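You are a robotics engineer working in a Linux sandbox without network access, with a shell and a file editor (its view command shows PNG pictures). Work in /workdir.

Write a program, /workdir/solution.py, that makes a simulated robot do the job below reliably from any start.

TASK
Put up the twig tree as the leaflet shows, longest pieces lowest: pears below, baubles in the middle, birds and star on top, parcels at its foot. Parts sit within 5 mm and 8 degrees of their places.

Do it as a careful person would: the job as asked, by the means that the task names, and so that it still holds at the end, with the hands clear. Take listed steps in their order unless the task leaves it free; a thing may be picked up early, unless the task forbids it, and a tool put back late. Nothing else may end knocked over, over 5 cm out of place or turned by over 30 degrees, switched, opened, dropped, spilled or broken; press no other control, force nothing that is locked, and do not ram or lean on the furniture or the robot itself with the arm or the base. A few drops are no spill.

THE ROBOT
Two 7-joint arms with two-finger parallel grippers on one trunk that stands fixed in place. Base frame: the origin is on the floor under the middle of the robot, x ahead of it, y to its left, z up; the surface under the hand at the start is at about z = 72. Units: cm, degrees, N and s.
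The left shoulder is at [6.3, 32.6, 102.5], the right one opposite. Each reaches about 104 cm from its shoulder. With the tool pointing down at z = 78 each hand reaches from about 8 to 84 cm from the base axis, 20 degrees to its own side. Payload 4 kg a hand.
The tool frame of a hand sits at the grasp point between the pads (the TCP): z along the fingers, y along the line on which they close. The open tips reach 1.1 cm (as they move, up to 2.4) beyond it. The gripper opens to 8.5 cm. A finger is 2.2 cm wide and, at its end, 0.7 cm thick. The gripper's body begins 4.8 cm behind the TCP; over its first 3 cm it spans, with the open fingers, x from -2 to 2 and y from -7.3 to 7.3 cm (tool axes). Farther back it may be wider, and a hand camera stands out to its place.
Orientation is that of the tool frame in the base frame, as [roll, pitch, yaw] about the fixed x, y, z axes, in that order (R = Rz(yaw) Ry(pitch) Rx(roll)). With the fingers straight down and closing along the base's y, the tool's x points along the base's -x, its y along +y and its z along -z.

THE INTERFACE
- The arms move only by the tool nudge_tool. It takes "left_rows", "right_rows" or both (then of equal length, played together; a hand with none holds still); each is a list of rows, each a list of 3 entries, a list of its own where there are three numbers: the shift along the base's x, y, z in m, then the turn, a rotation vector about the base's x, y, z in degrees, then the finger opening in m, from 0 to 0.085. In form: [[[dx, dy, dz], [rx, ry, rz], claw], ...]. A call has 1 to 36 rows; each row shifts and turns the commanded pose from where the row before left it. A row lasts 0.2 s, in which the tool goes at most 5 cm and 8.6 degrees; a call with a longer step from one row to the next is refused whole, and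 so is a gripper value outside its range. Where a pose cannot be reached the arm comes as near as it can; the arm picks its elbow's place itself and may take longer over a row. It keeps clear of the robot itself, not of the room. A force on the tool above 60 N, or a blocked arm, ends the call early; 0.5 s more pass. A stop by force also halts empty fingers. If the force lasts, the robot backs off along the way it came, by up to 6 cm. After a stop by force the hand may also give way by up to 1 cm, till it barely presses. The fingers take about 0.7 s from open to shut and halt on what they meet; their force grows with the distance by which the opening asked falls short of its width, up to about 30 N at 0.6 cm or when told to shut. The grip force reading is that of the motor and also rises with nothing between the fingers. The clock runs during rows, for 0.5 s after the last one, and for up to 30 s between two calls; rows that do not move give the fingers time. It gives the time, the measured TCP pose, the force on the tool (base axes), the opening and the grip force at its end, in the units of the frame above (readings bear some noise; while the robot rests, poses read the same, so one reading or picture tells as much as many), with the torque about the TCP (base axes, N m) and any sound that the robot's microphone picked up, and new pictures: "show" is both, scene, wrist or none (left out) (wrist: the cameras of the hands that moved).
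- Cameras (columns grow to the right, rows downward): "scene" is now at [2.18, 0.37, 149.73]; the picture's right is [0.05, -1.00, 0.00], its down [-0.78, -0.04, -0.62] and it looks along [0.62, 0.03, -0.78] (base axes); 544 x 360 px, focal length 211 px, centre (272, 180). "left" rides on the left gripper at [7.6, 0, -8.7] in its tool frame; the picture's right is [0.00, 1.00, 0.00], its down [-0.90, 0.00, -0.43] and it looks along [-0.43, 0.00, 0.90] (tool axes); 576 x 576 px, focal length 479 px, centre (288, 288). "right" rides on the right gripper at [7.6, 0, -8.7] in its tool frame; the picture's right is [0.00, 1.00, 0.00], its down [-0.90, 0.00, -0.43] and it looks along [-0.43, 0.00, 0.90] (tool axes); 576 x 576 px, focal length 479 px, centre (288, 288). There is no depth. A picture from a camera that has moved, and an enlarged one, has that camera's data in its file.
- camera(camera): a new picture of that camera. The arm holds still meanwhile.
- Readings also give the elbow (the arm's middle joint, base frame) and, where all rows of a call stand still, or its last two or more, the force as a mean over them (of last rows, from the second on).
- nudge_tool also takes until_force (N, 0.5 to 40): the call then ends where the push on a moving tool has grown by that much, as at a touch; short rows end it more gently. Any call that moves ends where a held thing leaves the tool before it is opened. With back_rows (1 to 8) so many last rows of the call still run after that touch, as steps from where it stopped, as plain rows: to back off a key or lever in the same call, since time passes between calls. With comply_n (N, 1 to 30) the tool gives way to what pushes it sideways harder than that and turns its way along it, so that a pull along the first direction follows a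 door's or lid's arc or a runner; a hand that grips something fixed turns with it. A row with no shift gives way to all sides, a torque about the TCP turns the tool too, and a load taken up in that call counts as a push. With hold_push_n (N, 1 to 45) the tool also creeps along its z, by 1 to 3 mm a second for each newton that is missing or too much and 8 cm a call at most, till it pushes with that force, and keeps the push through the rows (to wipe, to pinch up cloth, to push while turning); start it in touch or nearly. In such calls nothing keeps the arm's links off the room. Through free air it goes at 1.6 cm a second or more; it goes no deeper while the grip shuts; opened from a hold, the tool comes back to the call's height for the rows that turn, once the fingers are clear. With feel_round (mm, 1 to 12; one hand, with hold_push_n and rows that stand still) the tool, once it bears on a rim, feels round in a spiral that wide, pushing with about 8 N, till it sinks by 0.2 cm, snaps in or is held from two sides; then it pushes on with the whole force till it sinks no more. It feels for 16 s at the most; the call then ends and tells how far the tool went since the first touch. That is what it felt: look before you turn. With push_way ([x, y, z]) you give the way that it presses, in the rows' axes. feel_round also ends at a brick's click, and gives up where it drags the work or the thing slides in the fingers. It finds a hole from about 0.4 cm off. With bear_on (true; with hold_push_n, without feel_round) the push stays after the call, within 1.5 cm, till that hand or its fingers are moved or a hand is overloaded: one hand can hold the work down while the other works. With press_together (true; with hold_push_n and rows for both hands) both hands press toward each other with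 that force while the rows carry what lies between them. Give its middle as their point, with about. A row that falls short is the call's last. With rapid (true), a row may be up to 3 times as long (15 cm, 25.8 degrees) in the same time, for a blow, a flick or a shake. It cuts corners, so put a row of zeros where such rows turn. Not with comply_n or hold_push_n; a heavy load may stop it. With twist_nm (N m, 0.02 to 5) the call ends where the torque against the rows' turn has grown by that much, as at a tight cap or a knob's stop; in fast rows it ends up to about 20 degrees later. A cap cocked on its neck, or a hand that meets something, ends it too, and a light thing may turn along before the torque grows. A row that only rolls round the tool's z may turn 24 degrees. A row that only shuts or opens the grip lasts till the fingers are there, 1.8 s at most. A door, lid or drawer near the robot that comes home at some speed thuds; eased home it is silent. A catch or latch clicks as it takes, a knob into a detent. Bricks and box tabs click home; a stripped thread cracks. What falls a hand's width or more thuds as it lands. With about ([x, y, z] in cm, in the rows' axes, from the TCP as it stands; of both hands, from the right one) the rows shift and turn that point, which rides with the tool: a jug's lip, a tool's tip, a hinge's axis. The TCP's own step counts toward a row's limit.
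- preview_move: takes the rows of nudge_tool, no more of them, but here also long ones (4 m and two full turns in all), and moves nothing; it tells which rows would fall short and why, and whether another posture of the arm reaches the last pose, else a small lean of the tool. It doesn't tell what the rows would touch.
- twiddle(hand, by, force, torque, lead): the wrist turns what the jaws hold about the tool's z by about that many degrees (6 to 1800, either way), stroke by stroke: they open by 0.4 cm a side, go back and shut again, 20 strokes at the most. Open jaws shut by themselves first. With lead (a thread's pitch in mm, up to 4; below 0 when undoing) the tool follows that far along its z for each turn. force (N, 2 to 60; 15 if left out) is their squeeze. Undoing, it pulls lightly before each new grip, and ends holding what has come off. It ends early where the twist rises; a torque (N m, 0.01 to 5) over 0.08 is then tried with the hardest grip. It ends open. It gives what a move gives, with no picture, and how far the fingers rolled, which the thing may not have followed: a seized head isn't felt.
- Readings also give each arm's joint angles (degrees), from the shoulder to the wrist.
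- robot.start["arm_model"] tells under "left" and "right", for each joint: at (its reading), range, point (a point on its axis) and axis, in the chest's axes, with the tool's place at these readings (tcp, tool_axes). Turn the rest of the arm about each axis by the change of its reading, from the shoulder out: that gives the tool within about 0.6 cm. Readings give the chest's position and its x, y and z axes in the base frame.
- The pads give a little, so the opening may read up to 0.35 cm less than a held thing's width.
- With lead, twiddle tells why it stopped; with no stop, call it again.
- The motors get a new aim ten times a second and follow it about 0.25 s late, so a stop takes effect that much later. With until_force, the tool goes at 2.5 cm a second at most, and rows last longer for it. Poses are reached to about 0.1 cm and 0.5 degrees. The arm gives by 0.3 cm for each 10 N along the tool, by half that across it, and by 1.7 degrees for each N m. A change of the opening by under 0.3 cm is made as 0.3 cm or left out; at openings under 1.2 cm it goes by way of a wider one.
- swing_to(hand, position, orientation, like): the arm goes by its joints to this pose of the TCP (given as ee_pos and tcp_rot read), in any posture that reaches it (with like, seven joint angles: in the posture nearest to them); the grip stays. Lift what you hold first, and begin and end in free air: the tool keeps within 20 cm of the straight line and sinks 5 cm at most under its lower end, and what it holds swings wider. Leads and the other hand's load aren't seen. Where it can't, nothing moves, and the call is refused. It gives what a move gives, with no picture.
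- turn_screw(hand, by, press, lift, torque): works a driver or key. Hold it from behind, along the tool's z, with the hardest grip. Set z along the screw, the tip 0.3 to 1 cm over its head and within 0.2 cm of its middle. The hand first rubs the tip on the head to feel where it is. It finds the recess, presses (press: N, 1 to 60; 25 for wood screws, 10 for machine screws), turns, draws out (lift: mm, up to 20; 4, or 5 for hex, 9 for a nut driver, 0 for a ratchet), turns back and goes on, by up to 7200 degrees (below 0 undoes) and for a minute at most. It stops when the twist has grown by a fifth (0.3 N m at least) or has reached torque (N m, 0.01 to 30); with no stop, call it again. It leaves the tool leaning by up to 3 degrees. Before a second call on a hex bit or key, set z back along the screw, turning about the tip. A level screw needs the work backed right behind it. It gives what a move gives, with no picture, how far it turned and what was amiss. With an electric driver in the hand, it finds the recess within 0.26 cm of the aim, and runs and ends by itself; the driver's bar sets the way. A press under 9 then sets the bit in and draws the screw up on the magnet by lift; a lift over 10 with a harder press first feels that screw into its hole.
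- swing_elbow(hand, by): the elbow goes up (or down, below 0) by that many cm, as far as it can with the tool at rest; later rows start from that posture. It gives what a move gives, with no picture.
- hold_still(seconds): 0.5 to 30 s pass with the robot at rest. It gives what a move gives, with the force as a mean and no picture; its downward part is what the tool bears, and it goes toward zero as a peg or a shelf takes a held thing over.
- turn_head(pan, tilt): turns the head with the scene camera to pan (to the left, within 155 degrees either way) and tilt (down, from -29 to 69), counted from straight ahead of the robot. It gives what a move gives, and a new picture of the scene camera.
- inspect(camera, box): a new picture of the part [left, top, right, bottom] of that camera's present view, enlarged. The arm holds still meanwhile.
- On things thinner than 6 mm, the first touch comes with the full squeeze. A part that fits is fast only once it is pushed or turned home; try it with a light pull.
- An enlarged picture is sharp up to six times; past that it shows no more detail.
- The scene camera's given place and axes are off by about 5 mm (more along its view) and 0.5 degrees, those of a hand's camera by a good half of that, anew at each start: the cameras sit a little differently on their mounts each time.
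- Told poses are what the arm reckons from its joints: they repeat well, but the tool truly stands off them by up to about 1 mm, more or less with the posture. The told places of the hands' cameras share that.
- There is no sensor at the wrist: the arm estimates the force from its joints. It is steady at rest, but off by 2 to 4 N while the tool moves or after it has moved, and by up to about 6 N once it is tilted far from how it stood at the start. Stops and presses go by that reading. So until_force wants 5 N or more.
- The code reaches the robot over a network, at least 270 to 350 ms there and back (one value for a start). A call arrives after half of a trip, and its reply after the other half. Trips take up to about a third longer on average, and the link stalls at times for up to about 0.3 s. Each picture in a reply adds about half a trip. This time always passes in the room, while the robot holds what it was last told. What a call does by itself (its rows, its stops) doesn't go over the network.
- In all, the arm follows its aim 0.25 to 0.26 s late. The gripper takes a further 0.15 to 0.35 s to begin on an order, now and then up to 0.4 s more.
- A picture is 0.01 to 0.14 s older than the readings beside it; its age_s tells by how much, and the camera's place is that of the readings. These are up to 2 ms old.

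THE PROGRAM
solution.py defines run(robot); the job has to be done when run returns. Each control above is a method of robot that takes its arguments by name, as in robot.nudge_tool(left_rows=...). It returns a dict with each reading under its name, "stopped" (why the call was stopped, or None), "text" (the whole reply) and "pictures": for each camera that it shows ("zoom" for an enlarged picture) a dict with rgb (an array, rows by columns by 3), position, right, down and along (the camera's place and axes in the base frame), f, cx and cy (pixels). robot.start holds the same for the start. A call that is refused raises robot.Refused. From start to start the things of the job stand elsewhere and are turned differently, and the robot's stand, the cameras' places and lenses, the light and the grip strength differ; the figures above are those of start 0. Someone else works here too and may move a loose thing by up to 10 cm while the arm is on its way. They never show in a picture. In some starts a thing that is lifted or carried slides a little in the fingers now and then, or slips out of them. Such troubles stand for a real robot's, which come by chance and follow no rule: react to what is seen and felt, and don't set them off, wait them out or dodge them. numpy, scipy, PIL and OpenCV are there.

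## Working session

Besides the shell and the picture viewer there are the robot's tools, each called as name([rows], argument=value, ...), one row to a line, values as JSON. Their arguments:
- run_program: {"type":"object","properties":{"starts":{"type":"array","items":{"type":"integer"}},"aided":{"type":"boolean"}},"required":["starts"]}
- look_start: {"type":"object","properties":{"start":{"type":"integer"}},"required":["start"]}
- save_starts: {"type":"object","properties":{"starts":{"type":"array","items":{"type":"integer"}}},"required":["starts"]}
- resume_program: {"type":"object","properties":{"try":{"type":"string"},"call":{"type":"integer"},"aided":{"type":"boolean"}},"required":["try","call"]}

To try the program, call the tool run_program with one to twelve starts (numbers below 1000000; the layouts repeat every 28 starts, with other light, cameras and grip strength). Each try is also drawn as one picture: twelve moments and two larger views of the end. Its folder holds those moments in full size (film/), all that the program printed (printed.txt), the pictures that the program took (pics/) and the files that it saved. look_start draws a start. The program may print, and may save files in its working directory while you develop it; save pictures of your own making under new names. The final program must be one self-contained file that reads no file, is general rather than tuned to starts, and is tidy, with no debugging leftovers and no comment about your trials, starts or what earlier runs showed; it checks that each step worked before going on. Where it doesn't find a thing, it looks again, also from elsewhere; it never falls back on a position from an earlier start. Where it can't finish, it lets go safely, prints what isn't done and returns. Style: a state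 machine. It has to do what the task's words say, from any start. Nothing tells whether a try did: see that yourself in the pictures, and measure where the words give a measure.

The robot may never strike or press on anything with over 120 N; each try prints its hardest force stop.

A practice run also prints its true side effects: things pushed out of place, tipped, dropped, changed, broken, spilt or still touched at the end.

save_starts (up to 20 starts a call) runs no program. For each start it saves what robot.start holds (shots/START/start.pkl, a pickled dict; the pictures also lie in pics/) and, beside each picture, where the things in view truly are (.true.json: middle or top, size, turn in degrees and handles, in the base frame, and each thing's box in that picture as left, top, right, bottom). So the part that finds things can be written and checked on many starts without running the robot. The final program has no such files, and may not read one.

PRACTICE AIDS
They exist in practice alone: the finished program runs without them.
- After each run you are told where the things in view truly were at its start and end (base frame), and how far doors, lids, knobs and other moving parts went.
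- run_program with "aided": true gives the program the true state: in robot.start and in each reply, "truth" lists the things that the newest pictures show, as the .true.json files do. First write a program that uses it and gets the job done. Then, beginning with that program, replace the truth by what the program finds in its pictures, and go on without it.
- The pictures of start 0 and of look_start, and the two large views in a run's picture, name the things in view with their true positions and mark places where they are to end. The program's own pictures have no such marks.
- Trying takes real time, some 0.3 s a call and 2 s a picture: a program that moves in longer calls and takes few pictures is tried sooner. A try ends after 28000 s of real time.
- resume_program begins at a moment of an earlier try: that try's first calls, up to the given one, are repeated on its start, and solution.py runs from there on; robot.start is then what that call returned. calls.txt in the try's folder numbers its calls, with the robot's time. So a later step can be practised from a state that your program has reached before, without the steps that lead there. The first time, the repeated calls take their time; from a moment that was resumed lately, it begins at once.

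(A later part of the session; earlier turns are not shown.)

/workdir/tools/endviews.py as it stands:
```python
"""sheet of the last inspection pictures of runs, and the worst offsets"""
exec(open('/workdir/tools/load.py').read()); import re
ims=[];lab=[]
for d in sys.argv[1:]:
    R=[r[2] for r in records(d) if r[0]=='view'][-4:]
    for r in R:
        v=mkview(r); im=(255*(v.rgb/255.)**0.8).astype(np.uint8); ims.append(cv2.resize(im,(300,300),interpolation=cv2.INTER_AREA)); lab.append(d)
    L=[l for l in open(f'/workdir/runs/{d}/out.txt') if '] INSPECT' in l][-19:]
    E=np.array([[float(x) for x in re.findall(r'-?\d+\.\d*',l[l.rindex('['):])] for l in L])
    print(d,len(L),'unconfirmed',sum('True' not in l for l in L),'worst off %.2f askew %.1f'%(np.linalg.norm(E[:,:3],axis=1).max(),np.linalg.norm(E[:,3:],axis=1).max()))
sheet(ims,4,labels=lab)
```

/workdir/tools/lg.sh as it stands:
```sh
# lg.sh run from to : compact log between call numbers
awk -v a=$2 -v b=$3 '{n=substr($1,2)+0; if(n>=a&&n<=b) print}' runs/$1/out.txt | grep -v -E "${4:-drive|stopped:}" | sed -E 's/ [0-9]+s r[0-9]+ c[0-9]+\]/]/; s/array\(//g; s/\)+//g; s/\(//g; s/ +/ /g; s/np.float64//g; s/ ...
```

run_program(starts=[71,100,101,102,103,104,105,106,107,108,109,110])

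```text
start 71: the program ran to its end; ended at 1507 s after 680 calls; force stops 0; side effects: none; picture: runs/025_start71/film.png
truly, at the start (base frame, cm): tree base middle [60.9, 8.5, 74.6], turned 68.0 degrees; tiny parcel middle [45.7, -17.4, 73.2], turned -43.0 degrees; tiny parcel middle [37.6, -28.5, 73.2], turned 39.0 degrees; tiny parcel middle [42.3, -6.0, 73.2], turned -69.0 degrees; long trunk piece middle [68.6, -15.0, 76.0], turned 174.0 degrees; long branch middle [58.3, 43.7, 73.1], turned 146.0 degrees; tree pear middle [66.2, -24.1, 73.9], turned 129.0 degrees; long branch middle [44.9, 16.3, 73.1], turned 83.0 degrees; tree pear middle [71.8, -32.5, 73.9], turned 19.0 degrees; medium trunk piece middle [36.2, -8.0, 75.3], turned -133.0 degrees; medium branch middle [71.4, 37.5, 73.3], turned 170.0 degrees; tree bauble middle [75.4, -20.3, 73.2], turned -96.0 degrees; medium branch middle [56.0, 28.4, 75.0], turned -8.0 degrees; tree bauble middle [75.4, -26.7, 73.2], turned -100.0 degrees; short trunk piece middle [58.3, -10.2, 75.2], turned -89.0 degrees; short branch middle [74.6, -2.5, 73.1], turned -59.0 degrees
truly, at the end (base frame, cm): tree base middle [55.5, 5.0, 74.6], turned 74.0 degrees; tiny parcel middle [57.0, -0.5, 74.6], turned -107.0 degrees; tiny parcel middle [60.9, 3.5, 74.6], turned -16.0 degrees; tiny parcel middle [59.8, 8.8, 74.6], turned 164.0 degrees; long trunk piece middle [55.5, 5.0, 79.6], turned -106.0 degrees; long branch middle [53.8, -0.8, 84.8], turned -106.0 degrees; tree pear middle [58.4, 14.7, 88.6], turned 105.0 degrees; long branch middle [57.3, 10.9, 84.8], turned 74.0 degrees; tree pear middle [52.7, -4.7, 88.6], turned 150.0 degrees; medium trunk piece middle [55.5, 5.0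, 85.3], turned 164.0 degrees; medium branch middle [50.6, 6.5, 89.9], turned 164.0 degrees; tree bauble middle [47.7, 7.3, 92.9], turned -39.0 degrees; medium branch middle [60.5, 3.6, 89.9], turned -16.0 degrees; tree bauble middle [63.4, 2.7, 92.9], turned 20.0 degrees; short trunk piece middle [55.5, 5.0, 89.6], turned 74.0 degrees; short branch middle [54.4, 1.0, 93.5], turned -106.0 degrees
The tree is up.

start 100: the program ran to its end; ended at 1553 s after 688 calls; force stops 0; side effects: none; picture: runs/025_start100/film.png
truly, at the start (base frame, cm): tree base middle [74.5, 10.1, 74.6], turned 90.0 degrees; tiny parcel middle [55.3, -26.0, 73.2], turned 102.0 degrees; tiny parcel middle [44.4, -24.3, 73.2], turned -23.0 degrees; tiny parcel middle [47.7, -5.6, 73.2], turned -127.0 degrees; long trunk piece middle [71.9, -5.5, 76.6], turned -90.0 degrees; long branch middle [56.2, 9.4, 73.1], turned 64.0 degrees; tree pear middle [73.2, -14.8, 73.9], turned -96.0 degrees; long branch middle [62.3, 31.8, 74.5], turned 45.0 degrees; tree pear middle [65.0, -23.1, 73.9], turned -91.0 degrees; medium trunk piece middle [44.4, 5.4, 75.3], turned 138.0 degrees; medium branch middle [71.4, 24.8, 72.9], turned 102.0 degrees; tree bauble middle [81.7, -15.3, 73.2], turned -100.0 degrees; medium branch middle [51.3, 20.4, 72.9], turned -174.0 degrees; tree bauble middle [90.7, -19.9, 73.2], turned -115.0 degrees; short trunk piece middle [64.5, -5.5, 75.2], turned -90.0 degrees; short branch middle [46.1, 15.2, 73.1], turned 125.0 degrees
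truly, at the end (base frame, cm): tree base middle [51.2, 8.2, 74.6], turned 92.0 degrees; tiny parcel middle [54.4, 3.5, 74.6], turned 92.0 degrees; tiny parcel middle [56.8, 8.4, 74.6], turned -88.0 degrees; tiny parcel middle [54.0, 13.1, 74.6], turned -87.0 degrees; long trunk piece middle [51.2, 8.2, 79.6], turned -88.0 degrees; long branch middle [51.0, 14.3, 84.8], turned 92.0 degrees; tree pear middle [50.9, 18.3, 88.6], turned -168.0 degrees; long branch middle [51.5, 2.1, 84.8], turned -88.0 degrees; tree pear middle [51.6, -1.9, 88.6], turned -155.0 degrees; medium trunk piece middle [51.2, 8.1, 85.3], turned 3.0 degrees; medium branch middle [56.4, 8.4, 89.9], turned 3.0 degrees; tree bauble middle [59.4, 8.5, 92.9], turned -36.0 degrees; medium branch middle [46.1, 7.9, 89.9], turned -177.0 degrees; tree bauble middle [43.1, 7.8, 92.9], turned -19.0 degrees; short trunk piece middle [51.2, 8.1, 89.6], turned -87.0 degrees; short branch middle [51.0, 12.3, 93.5], turned 93.0 degrees
The tree is up.

start 101: the program ran to its end; ended at 1358 s after 605 calls; force stops 0; side effects: none; picture: runs/025_start101/film.png
truly, at the start (base frame, cm): tree base middle [56.7, 7.5, 74.6], turned 62.0 degrees; tiny parcel middle [38.8, -18.6, 73.2], turned 166.0 degrees; tiny parcel middle [50.6, -28.5, 73.2], turned 73.0 degrees; tiny parcel middle [33.1, -6.3, 73.2], turned -85.0 degrees; long trunk piece middle [66.9, -10.5, 76.6], turned -90.0 degrees; long branch middle [40.5, 34.3, 73.1], turned -134.0 degrees; tree pear middle [68.4, -17.6, 73.9], turned 39.0 degrees; long branch middle [58.1, 26.5, 75.0], turned 87.0 degrees; tree pear middle [80.8, -24.0, 73.9], turned 68.0 degrees; medium trunk piece middle [52.2, -10.5, 75.9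], turned -90.0 degrees; medium branch middle [77.4, 33.3, 73.3], turned 136.0 degrees; tree bauble middle [66.3, -23.7, 73.2], turned -87.0 degrees; medium branch middle [70.8, 44.1, 72.9], turned 29.0 degrees; tree bauble middle [74.2, -22.9, 73.2], turned -125.0 degrees; short trunk piece middle [59.5, -10.5, 75.2], turned -90.0 degrees; short branch middle [53.2, 24.8, 75.7], turned -90.0 degrees
truly, at the end (base frame, cm): tree base middle [53.0, 5.9, 74.6], turned 63.0 degrees; tiny parcel middle [53.5, 0.3, 74.6], turned 64.0 degrees; tiny parcel middle [58.0, 3.3, 74.6], turned 63.0 degrees; tiny parcel middle [57.8, 8.8, 74.6], turned 153.0 degrees; long trunk piece middle [53.0, 5.9, 79.6], turned 63.0 degrees; long branch middle [55.7, 11.3, 84.8], turned 63.0 degrees; tree pear middle [48.4, -3.1, 88.6], turned -43.0 degrees; long branch middle [50.2, 0.5, 84.8], turned -117.0 degrees; tree pear middle [57.5, 14.9, 88.6], turned 56.0 degrees; medium trunk piece middle [53.0, 5.9, 85.3], turned -27.0 degrees; medium branch middle [48.4, 8.2, 89.9], turned 153.0 degrees; tree bauble middle [45.7, 9.5, 92.9], turned -146.0 degrees; medium branch middle [57.6, 3.6, 89.9], turned -27.0 degrees; tree bauble middle [60.3, 2.3, 92.9], turned -138.0 degrees; short trunk piece middle [53.0, 5.9, 89.6], turned 63.0 degrees; short branch middle [54.9, 9.6, 93.5], turned 63.0 degrees
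The tree is up.

start 102: the program ran to its end; ended at 1341 s after 602 calls; force stops 0; side effects: none; picture: runs/025_start102/film.png
truly, at the start (base frame, cm): tree base middle [72.9, -8.6, 74.6], turned -180.0 degrees; tiny parcel middle [43.2, -29.6, 73.2], turned 162.0 degrees; tiny parcel middle [45.3, -50.2, 73.2], turned 129.0 degrees; tiny parcel middle [46.7, -23.0, 73.2], turned 121.0 degrees; long trunk piece middle [71.2, -22.7, 76.6], turned -84.0 degrees; long branch middle [72.8, 5.7, 73.1], turned 179.0 degrees; tree pear middle [73.5, -37.8, 73.9], turned -89.0 degrees; long branch middle [63.8, 28.0, 73.1], turned 20.0 degrees; tree pear middle [70.4, -52.2, 73.9], turned 26.0 degrees; medium trunk piece middle [56.6, -24.1, 75.9], turned -84.0 degrees; medium branch middle [87.1, 19.2, 73.3], turned -27.0 degrees; tree bauble middle [79.6, -31.0, 73.2], turned 119.0 degrees; medium branch middle [52.8, 0.5, 72.9], turned -21.0 degrees; tree bauble middle [68.5, -30.8, 73.2], turned -104.0 degrees; short trunk piece middle [63.9, -23.4, 75.2], turned -84.0 degrees; short branch middle [55.2, -15.4, 73.1], turned -116.0 degrees
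truly, at the end (base frame, cm): tree base middle [53.7, -0.9, 74.6], turned 177.0 degrees; tiny parcel middle [58.6, 1.9, 74.6], turned 87.0 degrees; tiny parcel middle [54.0, 4.7, 74.6], turned 177.0 degrees; tiny parcel middle [49.0, 2.3, 74.6], turned -93.0 degrees; long trunk piece middle [53.7, -0.9, 79.6], turned 177.0 degrees; long branch middle [47.6, -0.6, 84.8], turned 177.0 degrees; tree pear middle [43.6, -0.4, 88.6], turned 9.0 degrees; long branch middle [59.8, -1.2, 84.8], turned -3.0 degrees; tree pear middle [63.8, -1.4, 88.6], turned -83.0 degrees; medium trunk piece middle [53.7, -0.9, 85.3], turned -92.0 degrees; medium branch middle [53.9, 4.2, 89.9], turned 88.0 degrees; tree bauble middle [53.4, -9.1, 92.9], turned 159.0 degrees; medium branch middle [53.5, -6.1, 89.9], turned -92.0 degrees; tree bauble middle [54.0, 7.3, 92.9], turned -63.0 degrees; short trunk piece middle [53.7, -0.9, 89.6], turned 178.0 degrees; short branch middle [57.9, -1.1, 93.5], turned -2.0 degrees
The tree is up.

start 103: the program ran to its end; ended at 1365 s after 615 calls; force stops 0; side effects: none; picture: runs/025_start103/film.png
truly, at the start (base frame, cm): tree base middle [71.3, 2.9, 74.6], turned -93.0 degrees; tiny parcel middle [45.9, -24.9, 73.2], turned -53.0 degrees; tiny parcel middle [38.3, -35.3, 73.2], turned 126.0 degrees; tiny parcel middle [62.9, -27.3, 73.2], turned 96.0 degrees; long trunk piece middle [71.9, -15.5, 76.6], turned -90.0 degrees; long branch middle [67.2, 17.9, 75.7], turned -90.0 degrees; tree pear middle [69.2, -26.0, 73.9], turned -75.0 degrees; long branch middle [71.5, 37.3, 73.1], turned 83.0 degrees; tree pear middle [72.7, -30.9, 73.9], turned -82.0 degrees; medium trunk piece middle [43.5, -5.5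, 75.3], turned 73.0 degrees; medium branch middle [77.3, 29.0, 73.1], turned -169.0 degrees; tree bauble middle [82.3, -28.0, 73.2], turned -63.0 degrees; medium branch middle [55.3, 9.8, 72.9], turned -98.0 degrees; tree bauble middle [66.6, -39.1, 73.2], turned 167.0 degrees; short trunk piece middle [62.6, -11.0, 74.6], turned -48.0 degrees; short branch middle [46.4, 20.6, 73.1], turned 144.0 degrees
truly, at the end (base frame, cm): tree base middle [55.4, 2.5, 74.6], turned -86.0 degrees; tiny parcel middle [52.1, 7.1, 74.6], turned 93.0 degrees; tiny parcel middle [49.8, 2.1, 74.6], turned -86.0 degrees; tiny parcel middle [52.7, -2.5, 74.6], turned -86.0 degrees; long trunk piece middle [55.4, 2.5, 79.6], turned 94.0 degrees; long branch middle [55.0, 8.6, 84.8], turned 94.0 degrees; tree pear middle [54.7, 12.7, 88.6], turned -134.0 degrees; long branch middle [55.8, -3.6, 84.8], turned -86.0 degrees; tree pear middle [56.0, -7.6, 88.6], turned -102.0 degrees; medium trunk piece middle [55.3, 2.5, 85.3], turned -176.0 degrees; medium branch middle [50.2, 2.2, 89.9], turned -176.0 degrees; tree bauble middle [47.2, 2.0, 92.9], turned 12.0 degrees; medium branch middle [60.5, 2.9, 89.9], turned 4.0 degrees; tree bauble middle [63.5, 3.1, 92.9], turned -45.0 degrees; short trunk piece middle [55.4, 2.5, 89.6], turned -86.0 degrees; short branch middle [55.1, 6.7, 93.5], turned 94.0 degrees
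The tree is up.

start 104: the program ran to its end; ended at 1268 s after 582 calls; force stops 0; side effects: none; picture: runs/025_start104/film.png
truly, at the start (base frame, cm): tree base middle [67.2, -5.0, 74.6], turned -90.0 degrees; tiny parcel middle [50.2, -34.7, 73.2], turned 145.0 degrees; tiny parcel middle [67.0, -34.4, 73.2], turned 76.0 degrees; tiny parcel middle [46.8, -19.4, 73.2], turned 74.0 degrees; long trunk piece middle [71.9, -20.5, 76.6], turned -90.0 degrees; long branch middle [66.8, 11.7, 73.4], turned 117.0 degrees; tree pear middle [72.6, -29.9, 73.9], turned -84.0 degrees; long branch middle [80.2, 27.1, 73.1], turned 2.0 degrees; tree pear middle [73.7, -36.4, 73.9], turned -107.0 degrees; medium trunk piece middle [42.0, -12.1, 75.3], turned -91.0 degrees; medium branch middle [79.4, 7.7, 72.9], turned 70.0 degrees; tree bauble middle [80.3, -30.6, 73.2], turned -72.0 degrees; medium branch middle [54.4, -1.8, 73.3], turned -138.0 degrees; tree bauble middle [64.0, -46.2, 73.2], turned -54.0 degrees; short trunk piece middle [64.5, -20.5, 75.2], turned -90.0 degrees; short branch middle [54.1, 18.0, 74.0], turned -17.0 degrees
truly, at the end (base frame, cm): tree base middle [57.7, -1.5, 74.6], turned -91.0 degrees; tiny parcel middle [54.8, 3.3, 74.6], turned 88.0 degrees; tiny parcel middle [52.1, -1.4, 74.6], turned -1.0 degrees; tiny parcel middle [54.6, -6.2, 74.6], turned -2.0 degrees; long trunk piece middle [57.7, -1.5, 79.6], turned -91.0 degrees; long branch middle [57.9, 4.6, 84.8], turned 89.0 degrees; tree pear middle [57.9, 8.7, 88.6], turned 44.0 degrees; long branch middle [57.6, -7.6, 84.8], turned -91.0 degrees; tree pear middle [57.6, -11.6, 88.6], turned 171.0 degrees; medium trunk piece middle [57.7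, -1.5, 85.3], turned 179.0 degrees; medium branch middle [62.9, -1.6, 89.9], turned -1.0 degrees; tree bauble middle [49.5, -1.3, 92.9], turned 56.0 degrees; medium branch middle [52.6, -1.4, 89.9], turned 179.0 degrees; tree bauble middle [65.9, -1.6, 92.9], turned 144.0 degrees; short trunk piece middle [57.7, -1.5, 89.6], turned -91.0 degrees; short branch middle [57.6, -5.7, 93.5], turned -91.0 degrees
The tree is up.

start 105: the program ran to its end; ended at 1350 s after 609 calls; force stops 0; side effects: none; picture: runs/025_start105/film.png
truly, at the start (base frame, cm): tree base middle [60.1, -7.1, 74.6], turned -90.0 degrees; tiny parcel middle [38.6, -25.0, 73.2], turned -104.0 degrees; tiny parcel middle [46.2, -40.5, 73.2], turned -79.0 degrees; tiny parcel middle [53.9, -28.8, 73.2], turned 36.0 degrees; long trunk piece middle [64.4, -21.9, 76.6], turned -89.0 degrees; long branch middle [56.9, 7.5, 73.1], turned 5.0 degrees; tree pear middle [68.1, -29.5, 73.9], turned 148.0 degrees; long branch middle [41.9, 19.7, 73.1], turned 105.0 degrees; tree pear middle [62.1, -42.9, 73.9], turned -71.0 degrees; medium trunk piece middle [49.7, -22.1, 75.9], turned -89.0 degrees; medium branch middle [71.2, 3.1, 73.3], turned -162.0 degrees; tree bauble middle [74.4, -28.7, 73.2], turned -73.0 degrees; medium branch middle [55.4, 33.0, 72.9], turned 125.0 degrees; tree bauble middle [76.8, -35.6, 73.2], turned -103.0 degrees; short trunk piece middle [57.0, -22.0, 75.2], turned -89.0 degrees; short branch middle [48.2, -0.5, 73.1], turned -12.0 degrees
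truly, at the end (base frame, cm): tree base middle [54.5, -5.4, 74.6], turned -91.0 degrees; tiny parcel middle [51.6, -0.5, 74.6], turned -1.0 degrees; tiny parcel middle [48.9, -5.3, 74.6], turned -1.0 degrees; tiny parcel middle [51.5, -10.2, 74.6], turned -1.0 degrees; long trunk piece middle [54.5, -5.4, 79.6], turned 89.0 degrees; long branch middle [54.4, -11.5, 84.8], turned -91.0 degrees; tree pear middle [54.4, -15.5, 88.6], turned 90.0 degrees; long branch middle [54.6, 0.7, 84.8], turned 89.0 degrees; tree pear middle [54.7, 4.7, 88.6], turned -109.0 degrees; medium trunk piece middle [54.5, -5.4, 85.3], turned 179.0 degrees; medium branch middle [59.7, -5.5, 89.9], turned -1.0 degrees; tree bauble middle [46.3, -5.2, 92.9], turned -137.0 degrees; medium branch middle [49.4, -5.3, 89.9], turned 179.0 degrees; tree bauble middle [62.7, -5.6, 92.9], turned -91.0 degrees; short trunk piece middle [54.5, -5.4, 89.6], turned -91.0 degrees; short branch middle [54.6, -1.2, 93.5], turned 89.0 degrees
The tree is up.

start 106: the program ran to its end; ended at 1269 s after 584 calls; force stops 0; side effects: none; picture: runs/025_start106/film.png
truly, at the start (base frame, cm): tree base middle [61.1, 15.0, 74.6], turned 0.0 degrees; tiny parcel middle [40.9, -10.5, 73.2], turned -167.0 degrees; tiny parcel middle [45.3, -18.2, 73.2], turned 157.0 degrees; tiny parcel middle [64.4, -17.8, 73.2], turned -175.0 degrees; long trunk piece middle [65.7, -2.0, 76.6], turned -91.0 degrees; long branch middle [55.7, 47.0, 73.1], turned 145.0 degrees; tree pear middle [53.0, -9.0, 73.9], turned 19.0 degrees; long branch middle [43.2, 19.5, 73.1], turned -114.0 degrees; tree pear middle [66.8, -28.1, 73.9], turned -39.0 degrees; medium trunk piece middle [39.2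, -2.0, 75.3], turned -81.0 degrees; medium branch middle [76.1, 47.4, 72.9], turned 3.0 degrees; tree bauble middle [68.5, -13.0, 73.2], turned -60.0 degrees; medium branch middle [70.2, 32.2, 74.9], turned 114.0 degrees; tree bauble middle [81.6, -15.1, 73.2], turned -110.0 degrees; short trunk piece middle [58.4, -1.9, 75.2], turned -91.0 degrees; short branch middle [44.1, 7.5, 73.1], turned -97.0 degrees
truly, at the end (base frame, cm): tree base middle [47.2, 13.1, 74.6], turned 0.0 degrees; tiny parcel middle [42.4, 10.1, 74.6], turned -90.0 degrees; tiny parcel middle [47.2, 7.5, 74.6], turned -90.0 degrees; tiny parcel middle [52.0, 10.1, 74.6], turned 0.0 degrees; long trunk piece middle [47.2, 13.1, 79.6], turned 180.0 degrees; long branch middle [53.3, 13.1, 84.8], turned 0.0 degrees; tree pear middle [37.1, 13.1, 88.6], turned -50.0 degrees; long branch middle [41.1, 13.1, 84.8], turned 180.0 degrees; tree pear middle [57.3, 13.0, 88.6], turned 107.0 degrees; medium trunk piece middle [47.2, 13.1, 85.3], turned -91.0 degrees; medium branch middle [47.1, 7.9, 89.9], turned -91.0 degrees; tree bauble middle [47.0, 4.9, 92.9], turned -2.0 degrees; medium branch middle [47.3, 18.2, 89.9], turned 89.0 degrees; tree bauble middle [47.3, 21.3, 92.9], turned -165.0 degrees; short trunk piece middle [47.2, 13.1, 89.6], turned -1.0 degrees; short branch middle [51.4, 13.0, 93.5], turned -1.0 degrees
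The tree is up.

start 107: the program ran to its end; ended at 1377 s after 621 calls; force stops 0; side effects: none; picture: runs/025_start107/film.png
truly, at the start (base frame, cm): tree base middle [63.0, 1.9, 74.6], turned -89.0 degrees; tiny parcel middle [40.1, -23.4, 73.2], turned 66.0 degrees; tiny parcel middle [45.3, -29.0, 73.2], turned -143.0 degrees; tiny parcel middle [38.0, -17.5, 73.2], turned -76.0 degrees; long trunk piece middle [64.8, -23.4, 73.0], turned 9.0 degrees; long branch middle [85.7, 31.9, 73.1], turned 55.0 degrees; tree pear middle [72.4, -30.5, 73.0], turned -3.0 degrees; long branch middle [44.7, 29.9, 73.1], turned 135.0 degrees; tree pear middle [64.5, -40.2, 73.9], turned -77.0 degrees; medium trunk piece middle [39.7, -7.1, 75.3], turned -18.0 degrees; medium branch middle [76.7, 21.1, 73.1], turned 118.0 degrees; tree bauble middle [78.5, -27.2, 73.2], turned -69.0 degrees; medium branch middle [57.4, 43.2, 72.9], turned 42.0 degrees; tree bauble middle [56.4, -27.5, 73.2], turned 32.0 degrees; short trunk piece middle [59.6, -12.7, 75.2], turned -98.0 degrees; short branch middle [39.7, 8.7, 73.1], turned 33.0 degrees
truly, at the end (base frame, cm): tree base middle [55.4, 3.8, 74.6], turned -88.0 degrees; tiny parcel middle [52.3, 8.4, 74.6], turned -179.0 degrees; tiny parcel middle [49.8, 3.6, 74.6], turned 92.0 degrees; tiny parcel middle [52.5, -1.1, 74.6], turned -179.0 degrees; long trunk piece middle [55.4, 3.8, 79.6], turned 92.0 degrees; long branch middle [55.2, 9.9, 84.8], turned 92.0 degrees; tree pear middle [55.1, 13.8, 88.6], turned 24.0 degrees; long branch middle [55.6, -2.3, 84.8], turned -88.0 degrees; tree pear middle [55.7, -6.3, 88.6], turned -60.0 degrees; medium trunk piece middle [55.4, 3.8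, 85.3], turned 2.0 degrees; medium branch middle [50.2, 3.6, 89.9], turned -178.0 degrees; tree bauble middle [47.2, 3.6, 92.9], turned 15.0 degrees; medium branch middle [60.5, 3.9, 89.9], turned 2.0 degrees; tree bauble middle [63.6, 4.0, 92.9], turned 11.0 degrees; short trunk piece middle [55.4, 3.8, 89.6], turned -89.0 degrees; short branch middle [55.5, -0.4, 93.5], turned -89.0 degrees
The tree is up.

start 108: the program ran to its end; ended at 1096 s after 532 calls; force stops 0; side effects: none; picture: runs/025_start108/film.png
truly, at the start (base frame, cm): tree base middle [51.8, -0.2, 74.6], turned 175.0 degrees; tiny parcel middle [48.4, -38.2, 73.2], turned 38.0 degrees; tiny parcel middle [37.5, -29.0, 73.2], turned -115.0 degrees; tiny parcel middle [43.3, -24.4, 73.2], turned 118.0 degrees; long trunk piece middle [66.9, -15.5, 76.6], turned -90.0 degrees; long branch middle [67.9, 1.3, 73.1], turned 153.0 degrees; tree pear middle [67.3, -22.9, 73.9], turned -47.0 degrees; long branch middle [33.5, 11.8, 73.1], turned -25.0 degrees; tree pear middle [65.0, -42.5, 73.9], turned 83.0 degrees; medium trunk piece middle [52.2, -15.5, 75.9], turned -90.0 degrees; medium branch middle [44.4, 23.3, 73.3], turned 40.0 degrees; tree bauble middle [63.3, -30.3, 73.2], turned -72.0 degrees; medium branch middle [76.5, 30.6, 72.9], turned 129.0 degrees; tree bauble middle [75.2, -39.2, 73.2], turned 23.0 degrees; short trunk piece middle [72.9, -7.7, 74.6], turned 143.0 degrees; short branch middle [53.2, 34.5, 73.1], turned -103.0 degrees
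truly, at the end (base frame, cm): tree base middle [51.8, -0.2, 74.6], turned 175.0 degrees; tiny parcel middle [56.8, 2.4, 74.6], turned -6.0 degrees; tiny parcel middle [52.3, 5.4, 74.6], turned -95.0 degrees; tiny parcel middle [47.3, 3.3, 74.6], turned 85.0 degrees; long trunk piece middle [51.8, -0.2, 79.6], turned -5.0 degrees; long branch middle [57.8, -0.7, 84.8], turned -5.0 degrees; tree pear middle [61.9, -1.1, 88.6], turned -118.0 degrees; long branch middle [45.7, 0.4, 84.8], turned 175.0 degrees; tree pear middle [41.7, 0.7, 88.6], turned 90.0 degrees; medium trunk piece middle [51.7, -0.2, 85.3], turned -95.0 degrees; medium branch middle [51.3, -5.3, 89.9], turned -95.0 degrees; tree bauble middle [52.5, 8.1, 92.9], turned -164.0 degrees; medium branch middle [52.2, 5.0, 89.9], turned 85.0 degrees; tree bauble middle [51.0, -8.3, 92.9], turned 106.0 degrees; short trunk piece middle [51.8, -0.1, 89.6], turned 175.0 degrees; short branch middle [47.6, 0.3, 93.5], turned 174.0 degrees
The tree is up.

start 109: the program ran to its end; ended at 1506 s after 646 calls; force stops 0; side effects: none; picture: runs/025_start109/film.png
truly, at the start (base frame, cm): tree base middle [65.2, 7.0, 74.6], turned 26.0 degrees; tiny parcel middle [46.6, -25.0, 73.2], turned -127.0 degrees; tiny parcel middle [57.7, -33.6, 73.2], turned -107.0 degrees; tiny parcel middle [33.7, -3.9, 73.2], turned 113.0 degrees; long trunk piece middle [66.1, -11.9, 76.6], turned -94.0 degrees; long branch middle [43.8, 12.8, 73.1], turned 59.0 degrees; tree pear middle [68.6, -22.2, 73.9], turned -160.0 degrees; long branch middle [61.4, 35.1, 75.7], turned 91.0 degrees; tree pear middle [74.0, -34.6, 73.9], turned -114.0 degrees; medium trunk piece middle [46.9, -10.6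, 75.3], turned 1.0 degrees; medium branch middle [61.9, 45.6, 73.3], turned 129.0 degrees; tree bauble middle [74.8, -20.6, 73.2], turned -83.0 degrees; medium branch middle [74.4, 33.5, 72.9], turned 139.0 degrees; tree bauble middle [80.1, -22.9, 73.2], turned -128.0 degrees; short trunk piece middle [58.7, -11.4, 75.2], turned -94.0 degrees; short branch middle [43.8, 39.1, 73.1], turned 133.0 degrees
truly, at the end (base frame, cm): tree base middle [53.6, 5.2, 74.6], turned 30.0 degrees; tiny parcel middle [50.9, 0.2, 74.6], turned -60.0 degrees; tiny parcel middle [56.5, 0.3, 74.6], turned -150.0 degrees; tiny parcel middle [59.3, 5.0, 74.6], turned -150.0 degrees; long trunk piece middle [53.6, 5.2, 79.6], turned -150.0 degrees; long branch middle [58.9, 8.2, 84.8], turned 30.0 degrees; tree pear middle [44.9, 0.2, 88.6], turned 120.0 degrees; long branch middle [48.3, 2.2, 84.8], turned -150.0 degrees; tree pear middle [62.4, 10.2, 88.6], turned -114.0 degrees; medium trunk piece middle [53.7, 5.2, 85.3], turned -60.0 degrees; medium branch middle [56.2, 0.7, 89.9], turned -60.0 degrees; tree bauble middle [57.8, -1.9, 92.9], turned -96.0 degrees; medium branch middle [51.1, 9.7, 89.9], turned 120.0 degrees; tree bauble middle [49.7, 12.3, 92.9], turned -152.0 degrees; short trunk piece middle [53.7, 5.2, 89.6], turned 30.0 degrees; short branch middle [57.3, 7.3, 93.5], turned 30.0 degrees
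The tree is up.

start 110: the program ran to its end; ended at 1329 s after 603 calls; force stops 0; side effects: none; picture: runs/025_start110/film.png
truly, at the start (base frame, cm): tree base middle [59.2, -0.8, 74.6], turned 54.0 degrees; tiny parcel middle [52.1, -31.6, 73.2], turned -133.0 degrees; tiny parcel middle [58.8, -33.8, 73.2], turned 108.0 degrees; tiny parcel middle [46.8, -23.9, 73.2], turned 8.0 degrees; long trunk piece middle [68.5, -15.6, 76.0], turned 14.0 degrees; long branch middle [60.5, 12.8, 72.9], turned 165.0 degrees; tree pear middle [64.9, -30.0, 73.9], turned 175.0 degrees; long branch middle [40.3, 25.8, 73.1], turned 157.0 degrees; tree pear middle [69.5, -41.8, 73.9], turned 130.0 degrees; medium trunk piece middle [42.6, -12.6, 75.3], turned 57.0 degrees; medium branch middle [42.1, 1.5, 72.9], turned -138.0 degrees; tree bauble middle [78.7, -29.5, 73.2], turned -64.0 degrees; medium branch middle [79.9, 28.8, 73.3], turned -135.0 degrees; tree bauble middle [83.3, -37.3, 73.2], turned -85.0 degrees; short trunk piece middle [59.5, -20.5, 75.2], turned -90.0 degrees; short branch middle [63.9, 25.0, 73.1], turned 27.0 degrees
truly, at the end (base frame, cm): tree base middle [59.2, -0.8, 74.6], turned 54.0 degrees; tiny parcel middle [58.8, -6.4, 74.6], turned -37.0 degrees; tiny parcel middle [63.7, -4.1, 74.6], turned 143.0 degrees; tiny parcel middle [64.4, 1.3, 74.6], turned -126.0 degrees; long trunk piece middle [59.2, -0.8, 79.6], turned 54.0 degrees; long branch middle [62.8, 4.1, 84.8], turned 54.0 degrees; tree pear middle [53.2, -8.9, 88.6], turned -43.0 degrees; long branch middle [55.6, -5.7, 84.8], turned -126.0 degrees; tree pear middle [65.2, 7.3, 88.6], turned -130.0 degrees; medium trunk piece middle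 [59.2, -0.7, 85.3], turned 143.0 degrees; medium branch middle [63.3, -3.8, 89.9], turned -37.0 degrees; tree bauble middle [65.7, -5.6, 92.9], turned -83.0 degrees; medium branch middle [55.1, 2.3, 89.9], turned 143.0 degrees; tree bauble middle [52.6, 4.1, 92.9], turned -26.0 degrees; short trunk piece middle [59.2, -0.7, 89.6], turned -127.0 degrees; short branch middle [56.6, -4.1, 93.5], turned -127.0 degrees
The tree is up.
```

```bash
cd /workdir; grep -H "TROUBLE" runs/025*/out.txt | sed -E 's|runs/025_start||; s|/out.txt||; s/ r[0-9]+ c[0-9]+//' | cut -c1-130; python3 tools/endviews.py $(ls runs | grep ^025)
```

```text
100:[129 322s] !! TROUBLE the short branch is not where it was 
100:[160 404s] !! TROUBLE the medium branch is not where it was 
100:[597 1349s] !! TROUBLE the bird is not where it was 
101:[109 251s] !! TROUBLE the fingers missed the white parcel 
101:[112 258s] !! TROUBLE the white parcel is not where it was 
101:[241 540s] !! TROUBLE the long branch is not where it was 
101:[307 692s] !! TROUBLE the medium branch is not where it was 
102:[101 242s] !! TROUBLE the medium branch is not where it was 
102:[349 786s] !! TROUBLE the fingers missed the short branch 
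102:[388 886s] !! TROUBLE the fingers missed the short branch 
102:[489 1099s] !! TROUBLE the fingers missed the bauble 
102:[493 1110s] !! TROUBLE the bauble is not where it was 
103:[100 230s] !! TROUBLE the medium branch is not where it was 
103:[478 1079s] !! TROUBLE the pear is not where it was 
104:[384 854s] !! TROUBLE the short branch is not where it was 
105:[458 1027s] !! TROUBLE the pear is not where it was 
106:[106 224s] !! TROUBLE the long branch is not where it was 
107:[113 269s] !! TROUBLE the fingers missed the medium branch 
107:[242 561s] !! TROUBLE the long branch is not where it was 
109:[231 498s] !! TROUBLE a move was stopped: stopped in row 1 (left hand): the held thing left the tool; the commanded pose is no
109:[252 554s] !! TROUBLE the fingers missed the medium trunk piece 
109:[262 591s] !! TROUBLE the fingers missed the medium trunk piece 
109:[273 630s] !! TROUBLE the fingers missed the medium trunk piece 
109:[294 699s] !! TROUBLE the fingers missed the medium trunk piece 
71:[296 628s] !! TROUBLE the medium branch is not where it was 
71:[412 898s] !! TROUBLE the short branch has moved too close to the fingers that hold it 
71:[417 940s] !! TROUBLE the right elbow has swung the wrong way 
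71:[421 977s] !! TROUBLE a move was stopped: stopped in row 13 (right hand): the held thing left the tool; the commanded pose is n
025_start100 19 unconfirmed 1 worst off 0.12 askew 1.7
025_start101 19 unconfirmed 0 worst off 0.14 askew 1.7
025_start102 19 unconfirmed 0 worst off 0.14 askew 1.6
025_start103 19 unconfirmed 0 worst off 0.14 askew 1.9
025_start104 19 unconfirmed 0 worst off 0.14 askew 1.6
025_start105 19 unconfirmed 0 worst off 0.16 askew 1.6
025_start106 19 unconfirmed 0 worst off 0.13 askew 1.5
025_start107 19 unconfirmed 0 worst off 0.14 askew 1.6
025_start108 19 unconfirmed 0 worst off 0.14 askew 1.6
025_start109 19 unconfirmed 0 worst off 0.15 askew 1.7
025_start110 19 unconfirmed 0 worst off 0.15 askew 2.6
025_start71 19 unconfirmed 0 worst off 0.14 askew 1.9
```

View /workdir/view/a.png

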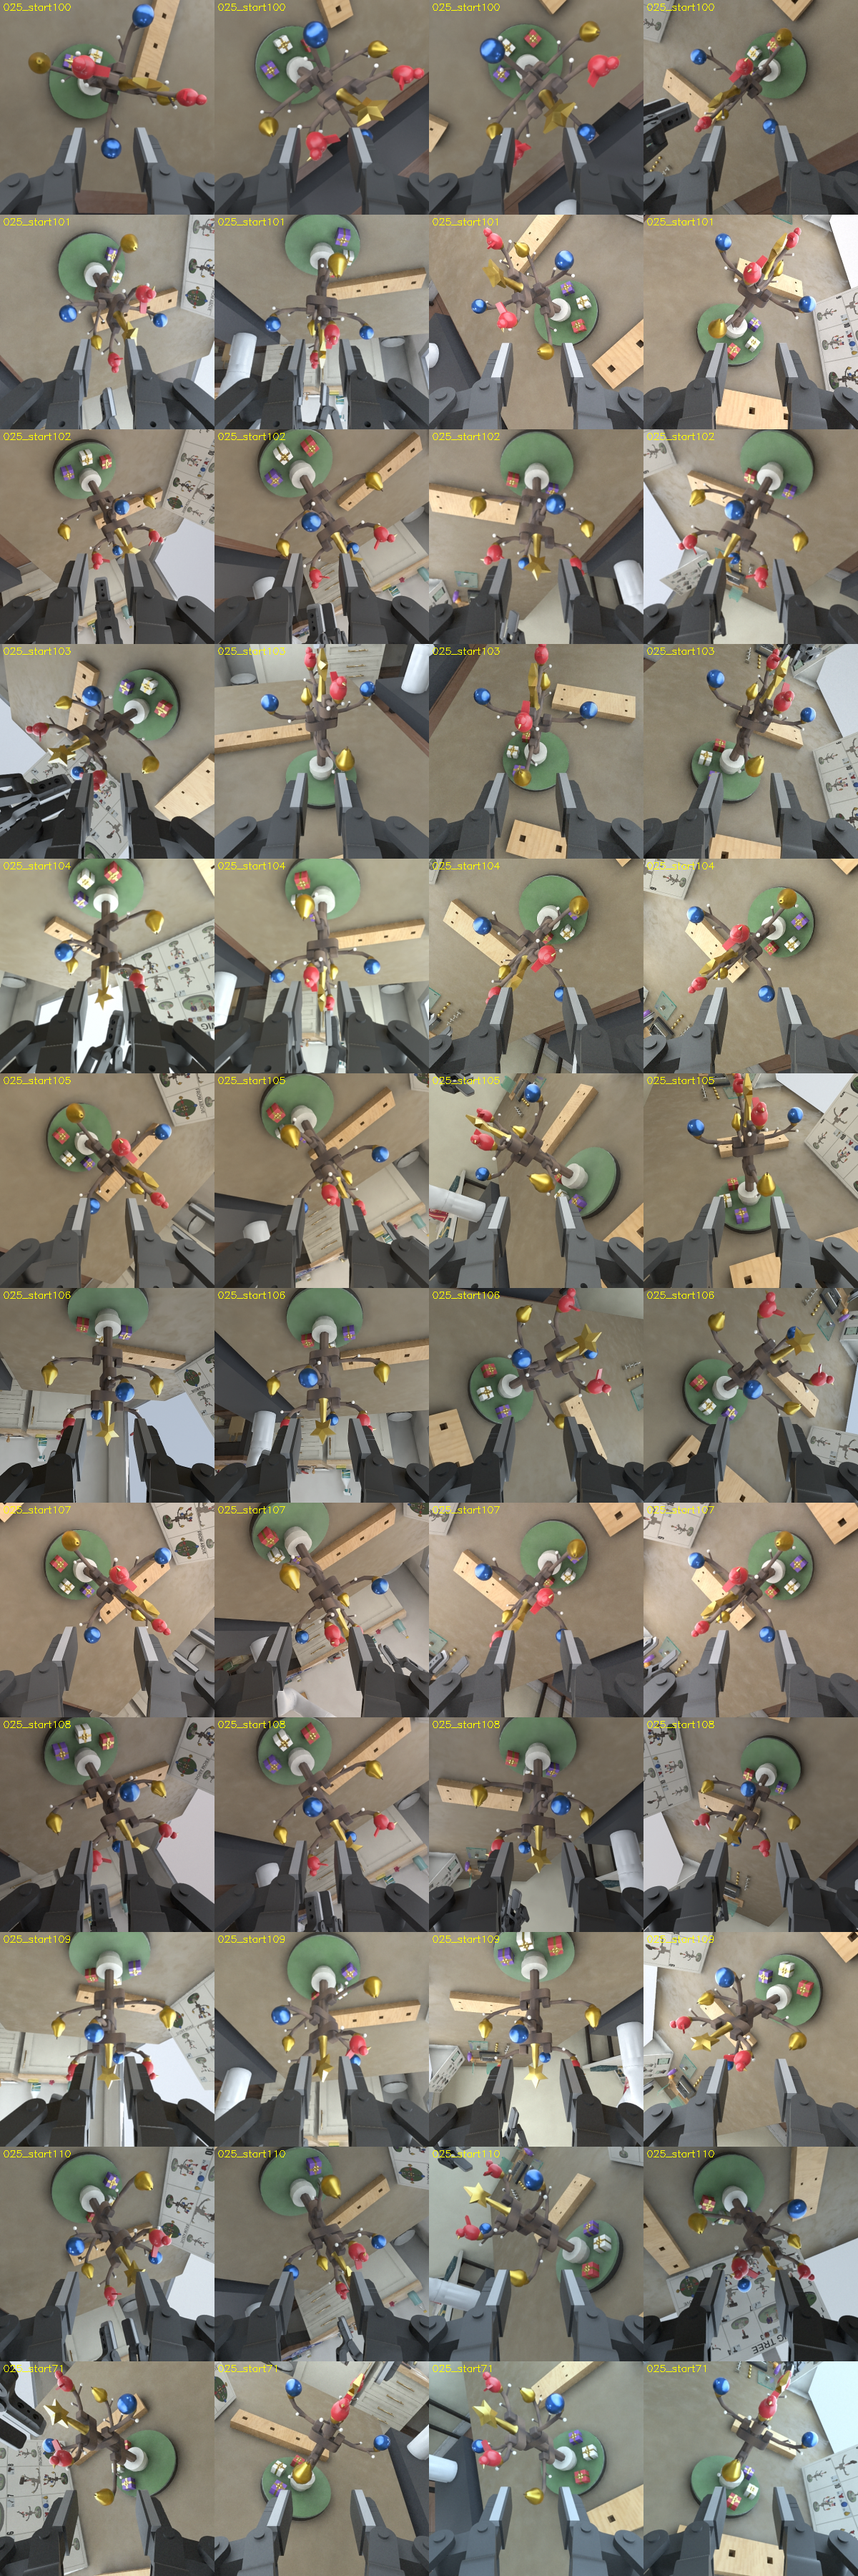

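```bash
cd /workdir; bash tools/lg.sh 025_start109 226 312 "drive|stopped:|== (CHOOSE|RECOVER)" | cut -c1-200
```

```text
[227] loc 0.0s | medium trunk piece v86:0.64/204 [-.07 .00 .02 0.0 -0.1 -0.1]
[229] grip left medium trunk piece 1.92 1.92 [-1.3 0.8 0.2]
[230] == CARRY medium trunk piece
[230] == SEAT medium trunk piece
[233] == LOOK_AGAIN medium trunk piece
[243] loc 0.1s | base v90:0.74/235 v89:0.83/163 v87:0.73/127 [.03 .01 .04 0.1 -0.2 -0.1]
[243] loc 0.1s | trunk holder v88:0.93/185 v89:0.97/184 v90:0.92/132 v87:0.91/106 [-.05 -.00 .02 0.2 0.1 -0.0]
[243] loc 0.0s | bird v88:0.88/97 v89:0.83/93 [-.01 -.02 -.00 0.0 0.0 -0.3]
[243] loc 1.5s | short trunk piece v88:0.80/235 v90:0.90/227 v89:0.68/234 v87:0.53/112 [.00 .04 .06 0.2 -0.0 0.1]
[243] found ['medium trunk piece', 0.58, [46.11, -9.34, 73.03]] of 1
[243] options [inf]
[243] == REARRANGE medium trunk piece
[243] == PICK_UP 
[243] pick medium trunk piece [46.11 -9.34 73. ] 2.5 right 1.0 2.4 [0.17 0.28 -0.95]
[249] loc 0.4s | medium trunk piece v91:0.59/116 [.01 -.01 -.01 0.1 -0.0 -0.2]
[251] grip right medium trunk piece 1.0 1.89 [-0.8 0.3 -1.1]
[252] !! TROUBLE the fingers missed the medium trunk piece 
[253] options [inf]
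[253] == REARRANGE medium trunk piece
[253] == PICK_UP 
[253] pick medium trunk piece [46.12 -9.34 73.01] 3.2 left 1.0 2.4 [0.18 0.31 -0.93]
[259] loc 0.3s | medium trunk piece v92:0.61/88 [.04 -.02 -.05 -0.2 -0.3 -0.3]
[261] grip left medium trunk piece 1.0 1.84 [0.6 -0.9 0.3]
[262] !! TROUBLE the fingers missed the medium trunk piece 
[263] options [inf]
[263] == REARRANGE medium trunk piece
[263] == PICK_UP 
[263] pick medium trunk piece [46.16 -9.4 73.02] 3.6 right 1.0 2.4 [0.22 0.37 -0.9 ]
[270] loc 0.0s | medium trunk piece v93:0.73/92 [.12 -.04 .03 0.0 -1.5 0.0]
[272] grip right medium trunk piece 1.0 1.8 [-1. 1.1 -1. ]
[273] !! TROUBLE the fingers missed the medium trunk piece 
[274] options [inf]
[274] == REARRANGE medium trunk piece
[274] == PICK_UP 
[274] pick medium trunk piece [46.28 -9.38 73.06] 5.7 right 1.84 3.24 [0.33 -0.09 -0.94]
[276] loc 0.0s | medium trunk piece v94:0.73/216 [.06 -.00 .08 0.1 -1.5 -0.8]
[278] grip right medium trunk piece 1.84 1.8 [-1.4 0.9 -0.4]
[279] == CARRY 
[279] == PUT_DOWN 
[280] loc 0.2s | medium trunk piece v95:0.84/219 [.26 .05 -.11 -0.1 -8.0 1.1]
[287] loc 0.0s | medium trunk piece v96:0.67/218 [-.11 -.02 .04 0.1 0.3 0.3]
[287] options [4.3]
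[287] == PICK_UP medium trunk piece
[287] pick medium trunk piece [46.16 -30.35 73.04] 4.3 left 1.0 2.4 [-0.03 -0.49 -0.87]
[291] loc 0.3s | medium trunk piece v97:0.52/117 [-.05 -.02 -.04 -0.2 0.5 0.0]
[293] grip left medium trunk piece 1.0 1.8 [-0.1 -0.5 2.5]
[294] !! TROUBLE the fingers missed the medium trunk piece 
[295] options [4.8]
[295] == PICK_UP medium trunk piece
[295] pick medium trunk piece [46.21 -30.31 73.06] 4.8 right 1.0 2.4 [-0.03 -0.49 -0.87]
[298] loc 0.0s | medium trunk piece v98:0.76/100 [-.02 -.06 -.06 -0.5 -0.2 0.5]
[300] grip right medium trunk piece 1.0 1.04 [-0.8 1.1 0.9]
[301] == CARRY medium trunk piece
[301] == HAND_OVER medium trunk piece
[303] loc 0.0s | medium trunk piece v99:0.80/20 [-.02 -.02 .04 0.6 -1.8 0.1]
[306] loc 0.0s | medium trunk piece v100:0.78/251 v101:0.85/24 [.07 .08 .21 0.5 1.6 -0.0] cam[-.02 .01 .01 -0.0 -0.0 0.0]
[308] grip left medium trunk piece 1.92 1.92 [-1.3 -0.4 -0.2]
[310] == CARRY medium trunk piece
[310] == SEAT medium trunk piece
[312] loc 0.0s | medium trunk piece v102:0.72/202 [.05 -.01 .07 0.0 -0.7 0.1] | long trunk piece [.00 .00 .00 0.0 0.0 0.0]
```

```bash
cd /workdir; bash tools/lg.sh 025_start102 343 400 "drive|stopped:|== (CHOOSE|RECOVER)" | cut -c1-190 | grep -E "pick|grip|TROUB|==" ; echo; bash tools/lg.sh 025_start71 404 440 "== (CHOOSE)" | cut -c1-200
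```

```text
[343] == VERIFY short trunk piece
[343] == PICK_UP short branch
[343] pick short branch [60.51 22.37 73.33] 5.7 left 0.6 2.0 [0.24 0. -0.97]
[348] grip left short branch 0.6 1.4 [0.1 0.1 -0.1]
[349] !! TROUBLE the fingers missed the short branch 
[350] == PICK_UP short branch
[350] pick short branch [57.3 -13.96 72.72] 6.2 right 0.7 2.0999999999999996 [0.31 0.2 -0.93]
[355] grip right short branch 0.7 0.84 [1.2 1.2 -1.8]
[356] == CARRY short branch
[356] == HAND_OVER short branch
[363] grip left short branch 1.3 1.27 [-2. 0.3 0.6]
[365] == CARRY short branch
[365] == SEAT short branch
[380] == VERIFY short branch
[380] == PICK_UP short branch
[380] pick short branch [60.49 22.29 73.35] 6.9 right 0.6 2.0 [0.21 0.03 -0.98]
[387] grip right short branch 0.6 1.4 [-1.2 1.2 -1. ]
[388] !! TROUBLE the fingers missed the short branch 
[389] == PICK_UP short branch
[389] pick short branch [60.3 22.59 73.36] 6.8 right 0.6 2.0 [0.2 0.27 -0.94]
[393] grip right short branch 0.6 0.65 [-0.5 1.9 -2.1]
[394] == CARRY short branch
[394] == HAND_OVER short branch

[405] drive right 60 0.27522138484510655, 0.2744862320975594 [-78.7 66.4 -103.5 95.2 39.9 71.6 -37.2] 85
[407] drive right 26 0.172126920928489, 0.5442829305852758 [-50.4 63.8 -91.7 104.6 56.5 48.4 116.9] 73
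[408] loc 0.0s | short branch v150:0.75/95 [.11 -.05 .04 -5.4 -0.0 -1.3]
[410] drive left 18 0.22624719817715255, 0.23675265419419403 [4.2 74.6 -85.5 39.2 32.1 77.7 -35.1] 82
[412] loc 0.0s | short branch v151:0.80/104 v152:0.79/93 [-.01 -.03 -.03 0.2 -0.2 -0.5] cam[-.00 -.02 .01 0.0 -0.0 0.0]
[412] !! TROUBLE the short branch has moved too close to the fingers that hold it 
[412] == RECOVER short branch
[414] == CARRY short branch
[414] == PUT_DOWN short branch
[415] loc 0.0s | short branch v153:0.78/95 [.05 .02 .03 -0.3 0.2 0.4]
[416] drive right 26 0.18038537849257416, 0.2890905241671547 [-18.2 37.6 -22.4 114.4 4.9 29.5 -36.5] 14
[417] !! TROUBLE the right elbow has swung the wrong way 
[417] == RECOVER short branch
[419] == CARRY short branch
[419] == PUT_DOWN short branch
[420] loc 0.0s | short branch v154:0.79/94 [-.02 -.04 -.11 1.5 -0.9 0.2]
[420] swing home right [44.1 53.3 78.1 114.2 -64.8 76.2 29.3]
[421] stopped: right stopped in row 13 right hand: the held thing left the tool; the commanded pose is now the measured one [-0.1 -1. 0.6]
[421] !! TROUBLE a move was stopped: stopped in row 13 right hand: the held thing left the tool; the commanded pose is now the measured one 
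[421] == RECOVER short branch
[423] == LOOK_AGAIN short branch
[423] swing home right [50.8 32.9 93.8 86. -41.9 102.3 6.5]
[428] drive right 36 0.2270855157405362, 0.1297789480636145 [-26.5 63. -97.8 113.7 69.7 96.6 105.6] 76
[431] drive right 15 0.07285748221916362, 0.1662659309086976 [-20.8 38.7 -56.7 99.1 39.6 69.3 26.9] 35
[433] drive right 6 0.0596232221380169, 0.29926660264326416 [-42.1 50. -56.1 85.7 20.6 73. 27.9] 42
[435] drive right 7 0.05475569493451145, 0.514081941716243 [-82.9 67.3 -77.2 110.7 28.6 50.3 74.1] 66
[436] loc 0.0s | bird v156:0.67/96 v158:0.78/102 [.03 .01 .04 -0.0 0.0 0.3]
[436] loc 0.0s | bird v155:0.77/89 v156:0.76/93 v158:0.89/102 v157:0.94/94 [-.00 -.00 .07 -0.0 0.0 0.6]
[436] found [] of 1
[436] == SURVEY short branch
[438] drive right 21 0.07788555271223702, 0.5099018626946044 [-76.4 14.2 -50.5 97.7 7.6 65.8 -65.2] 14
```

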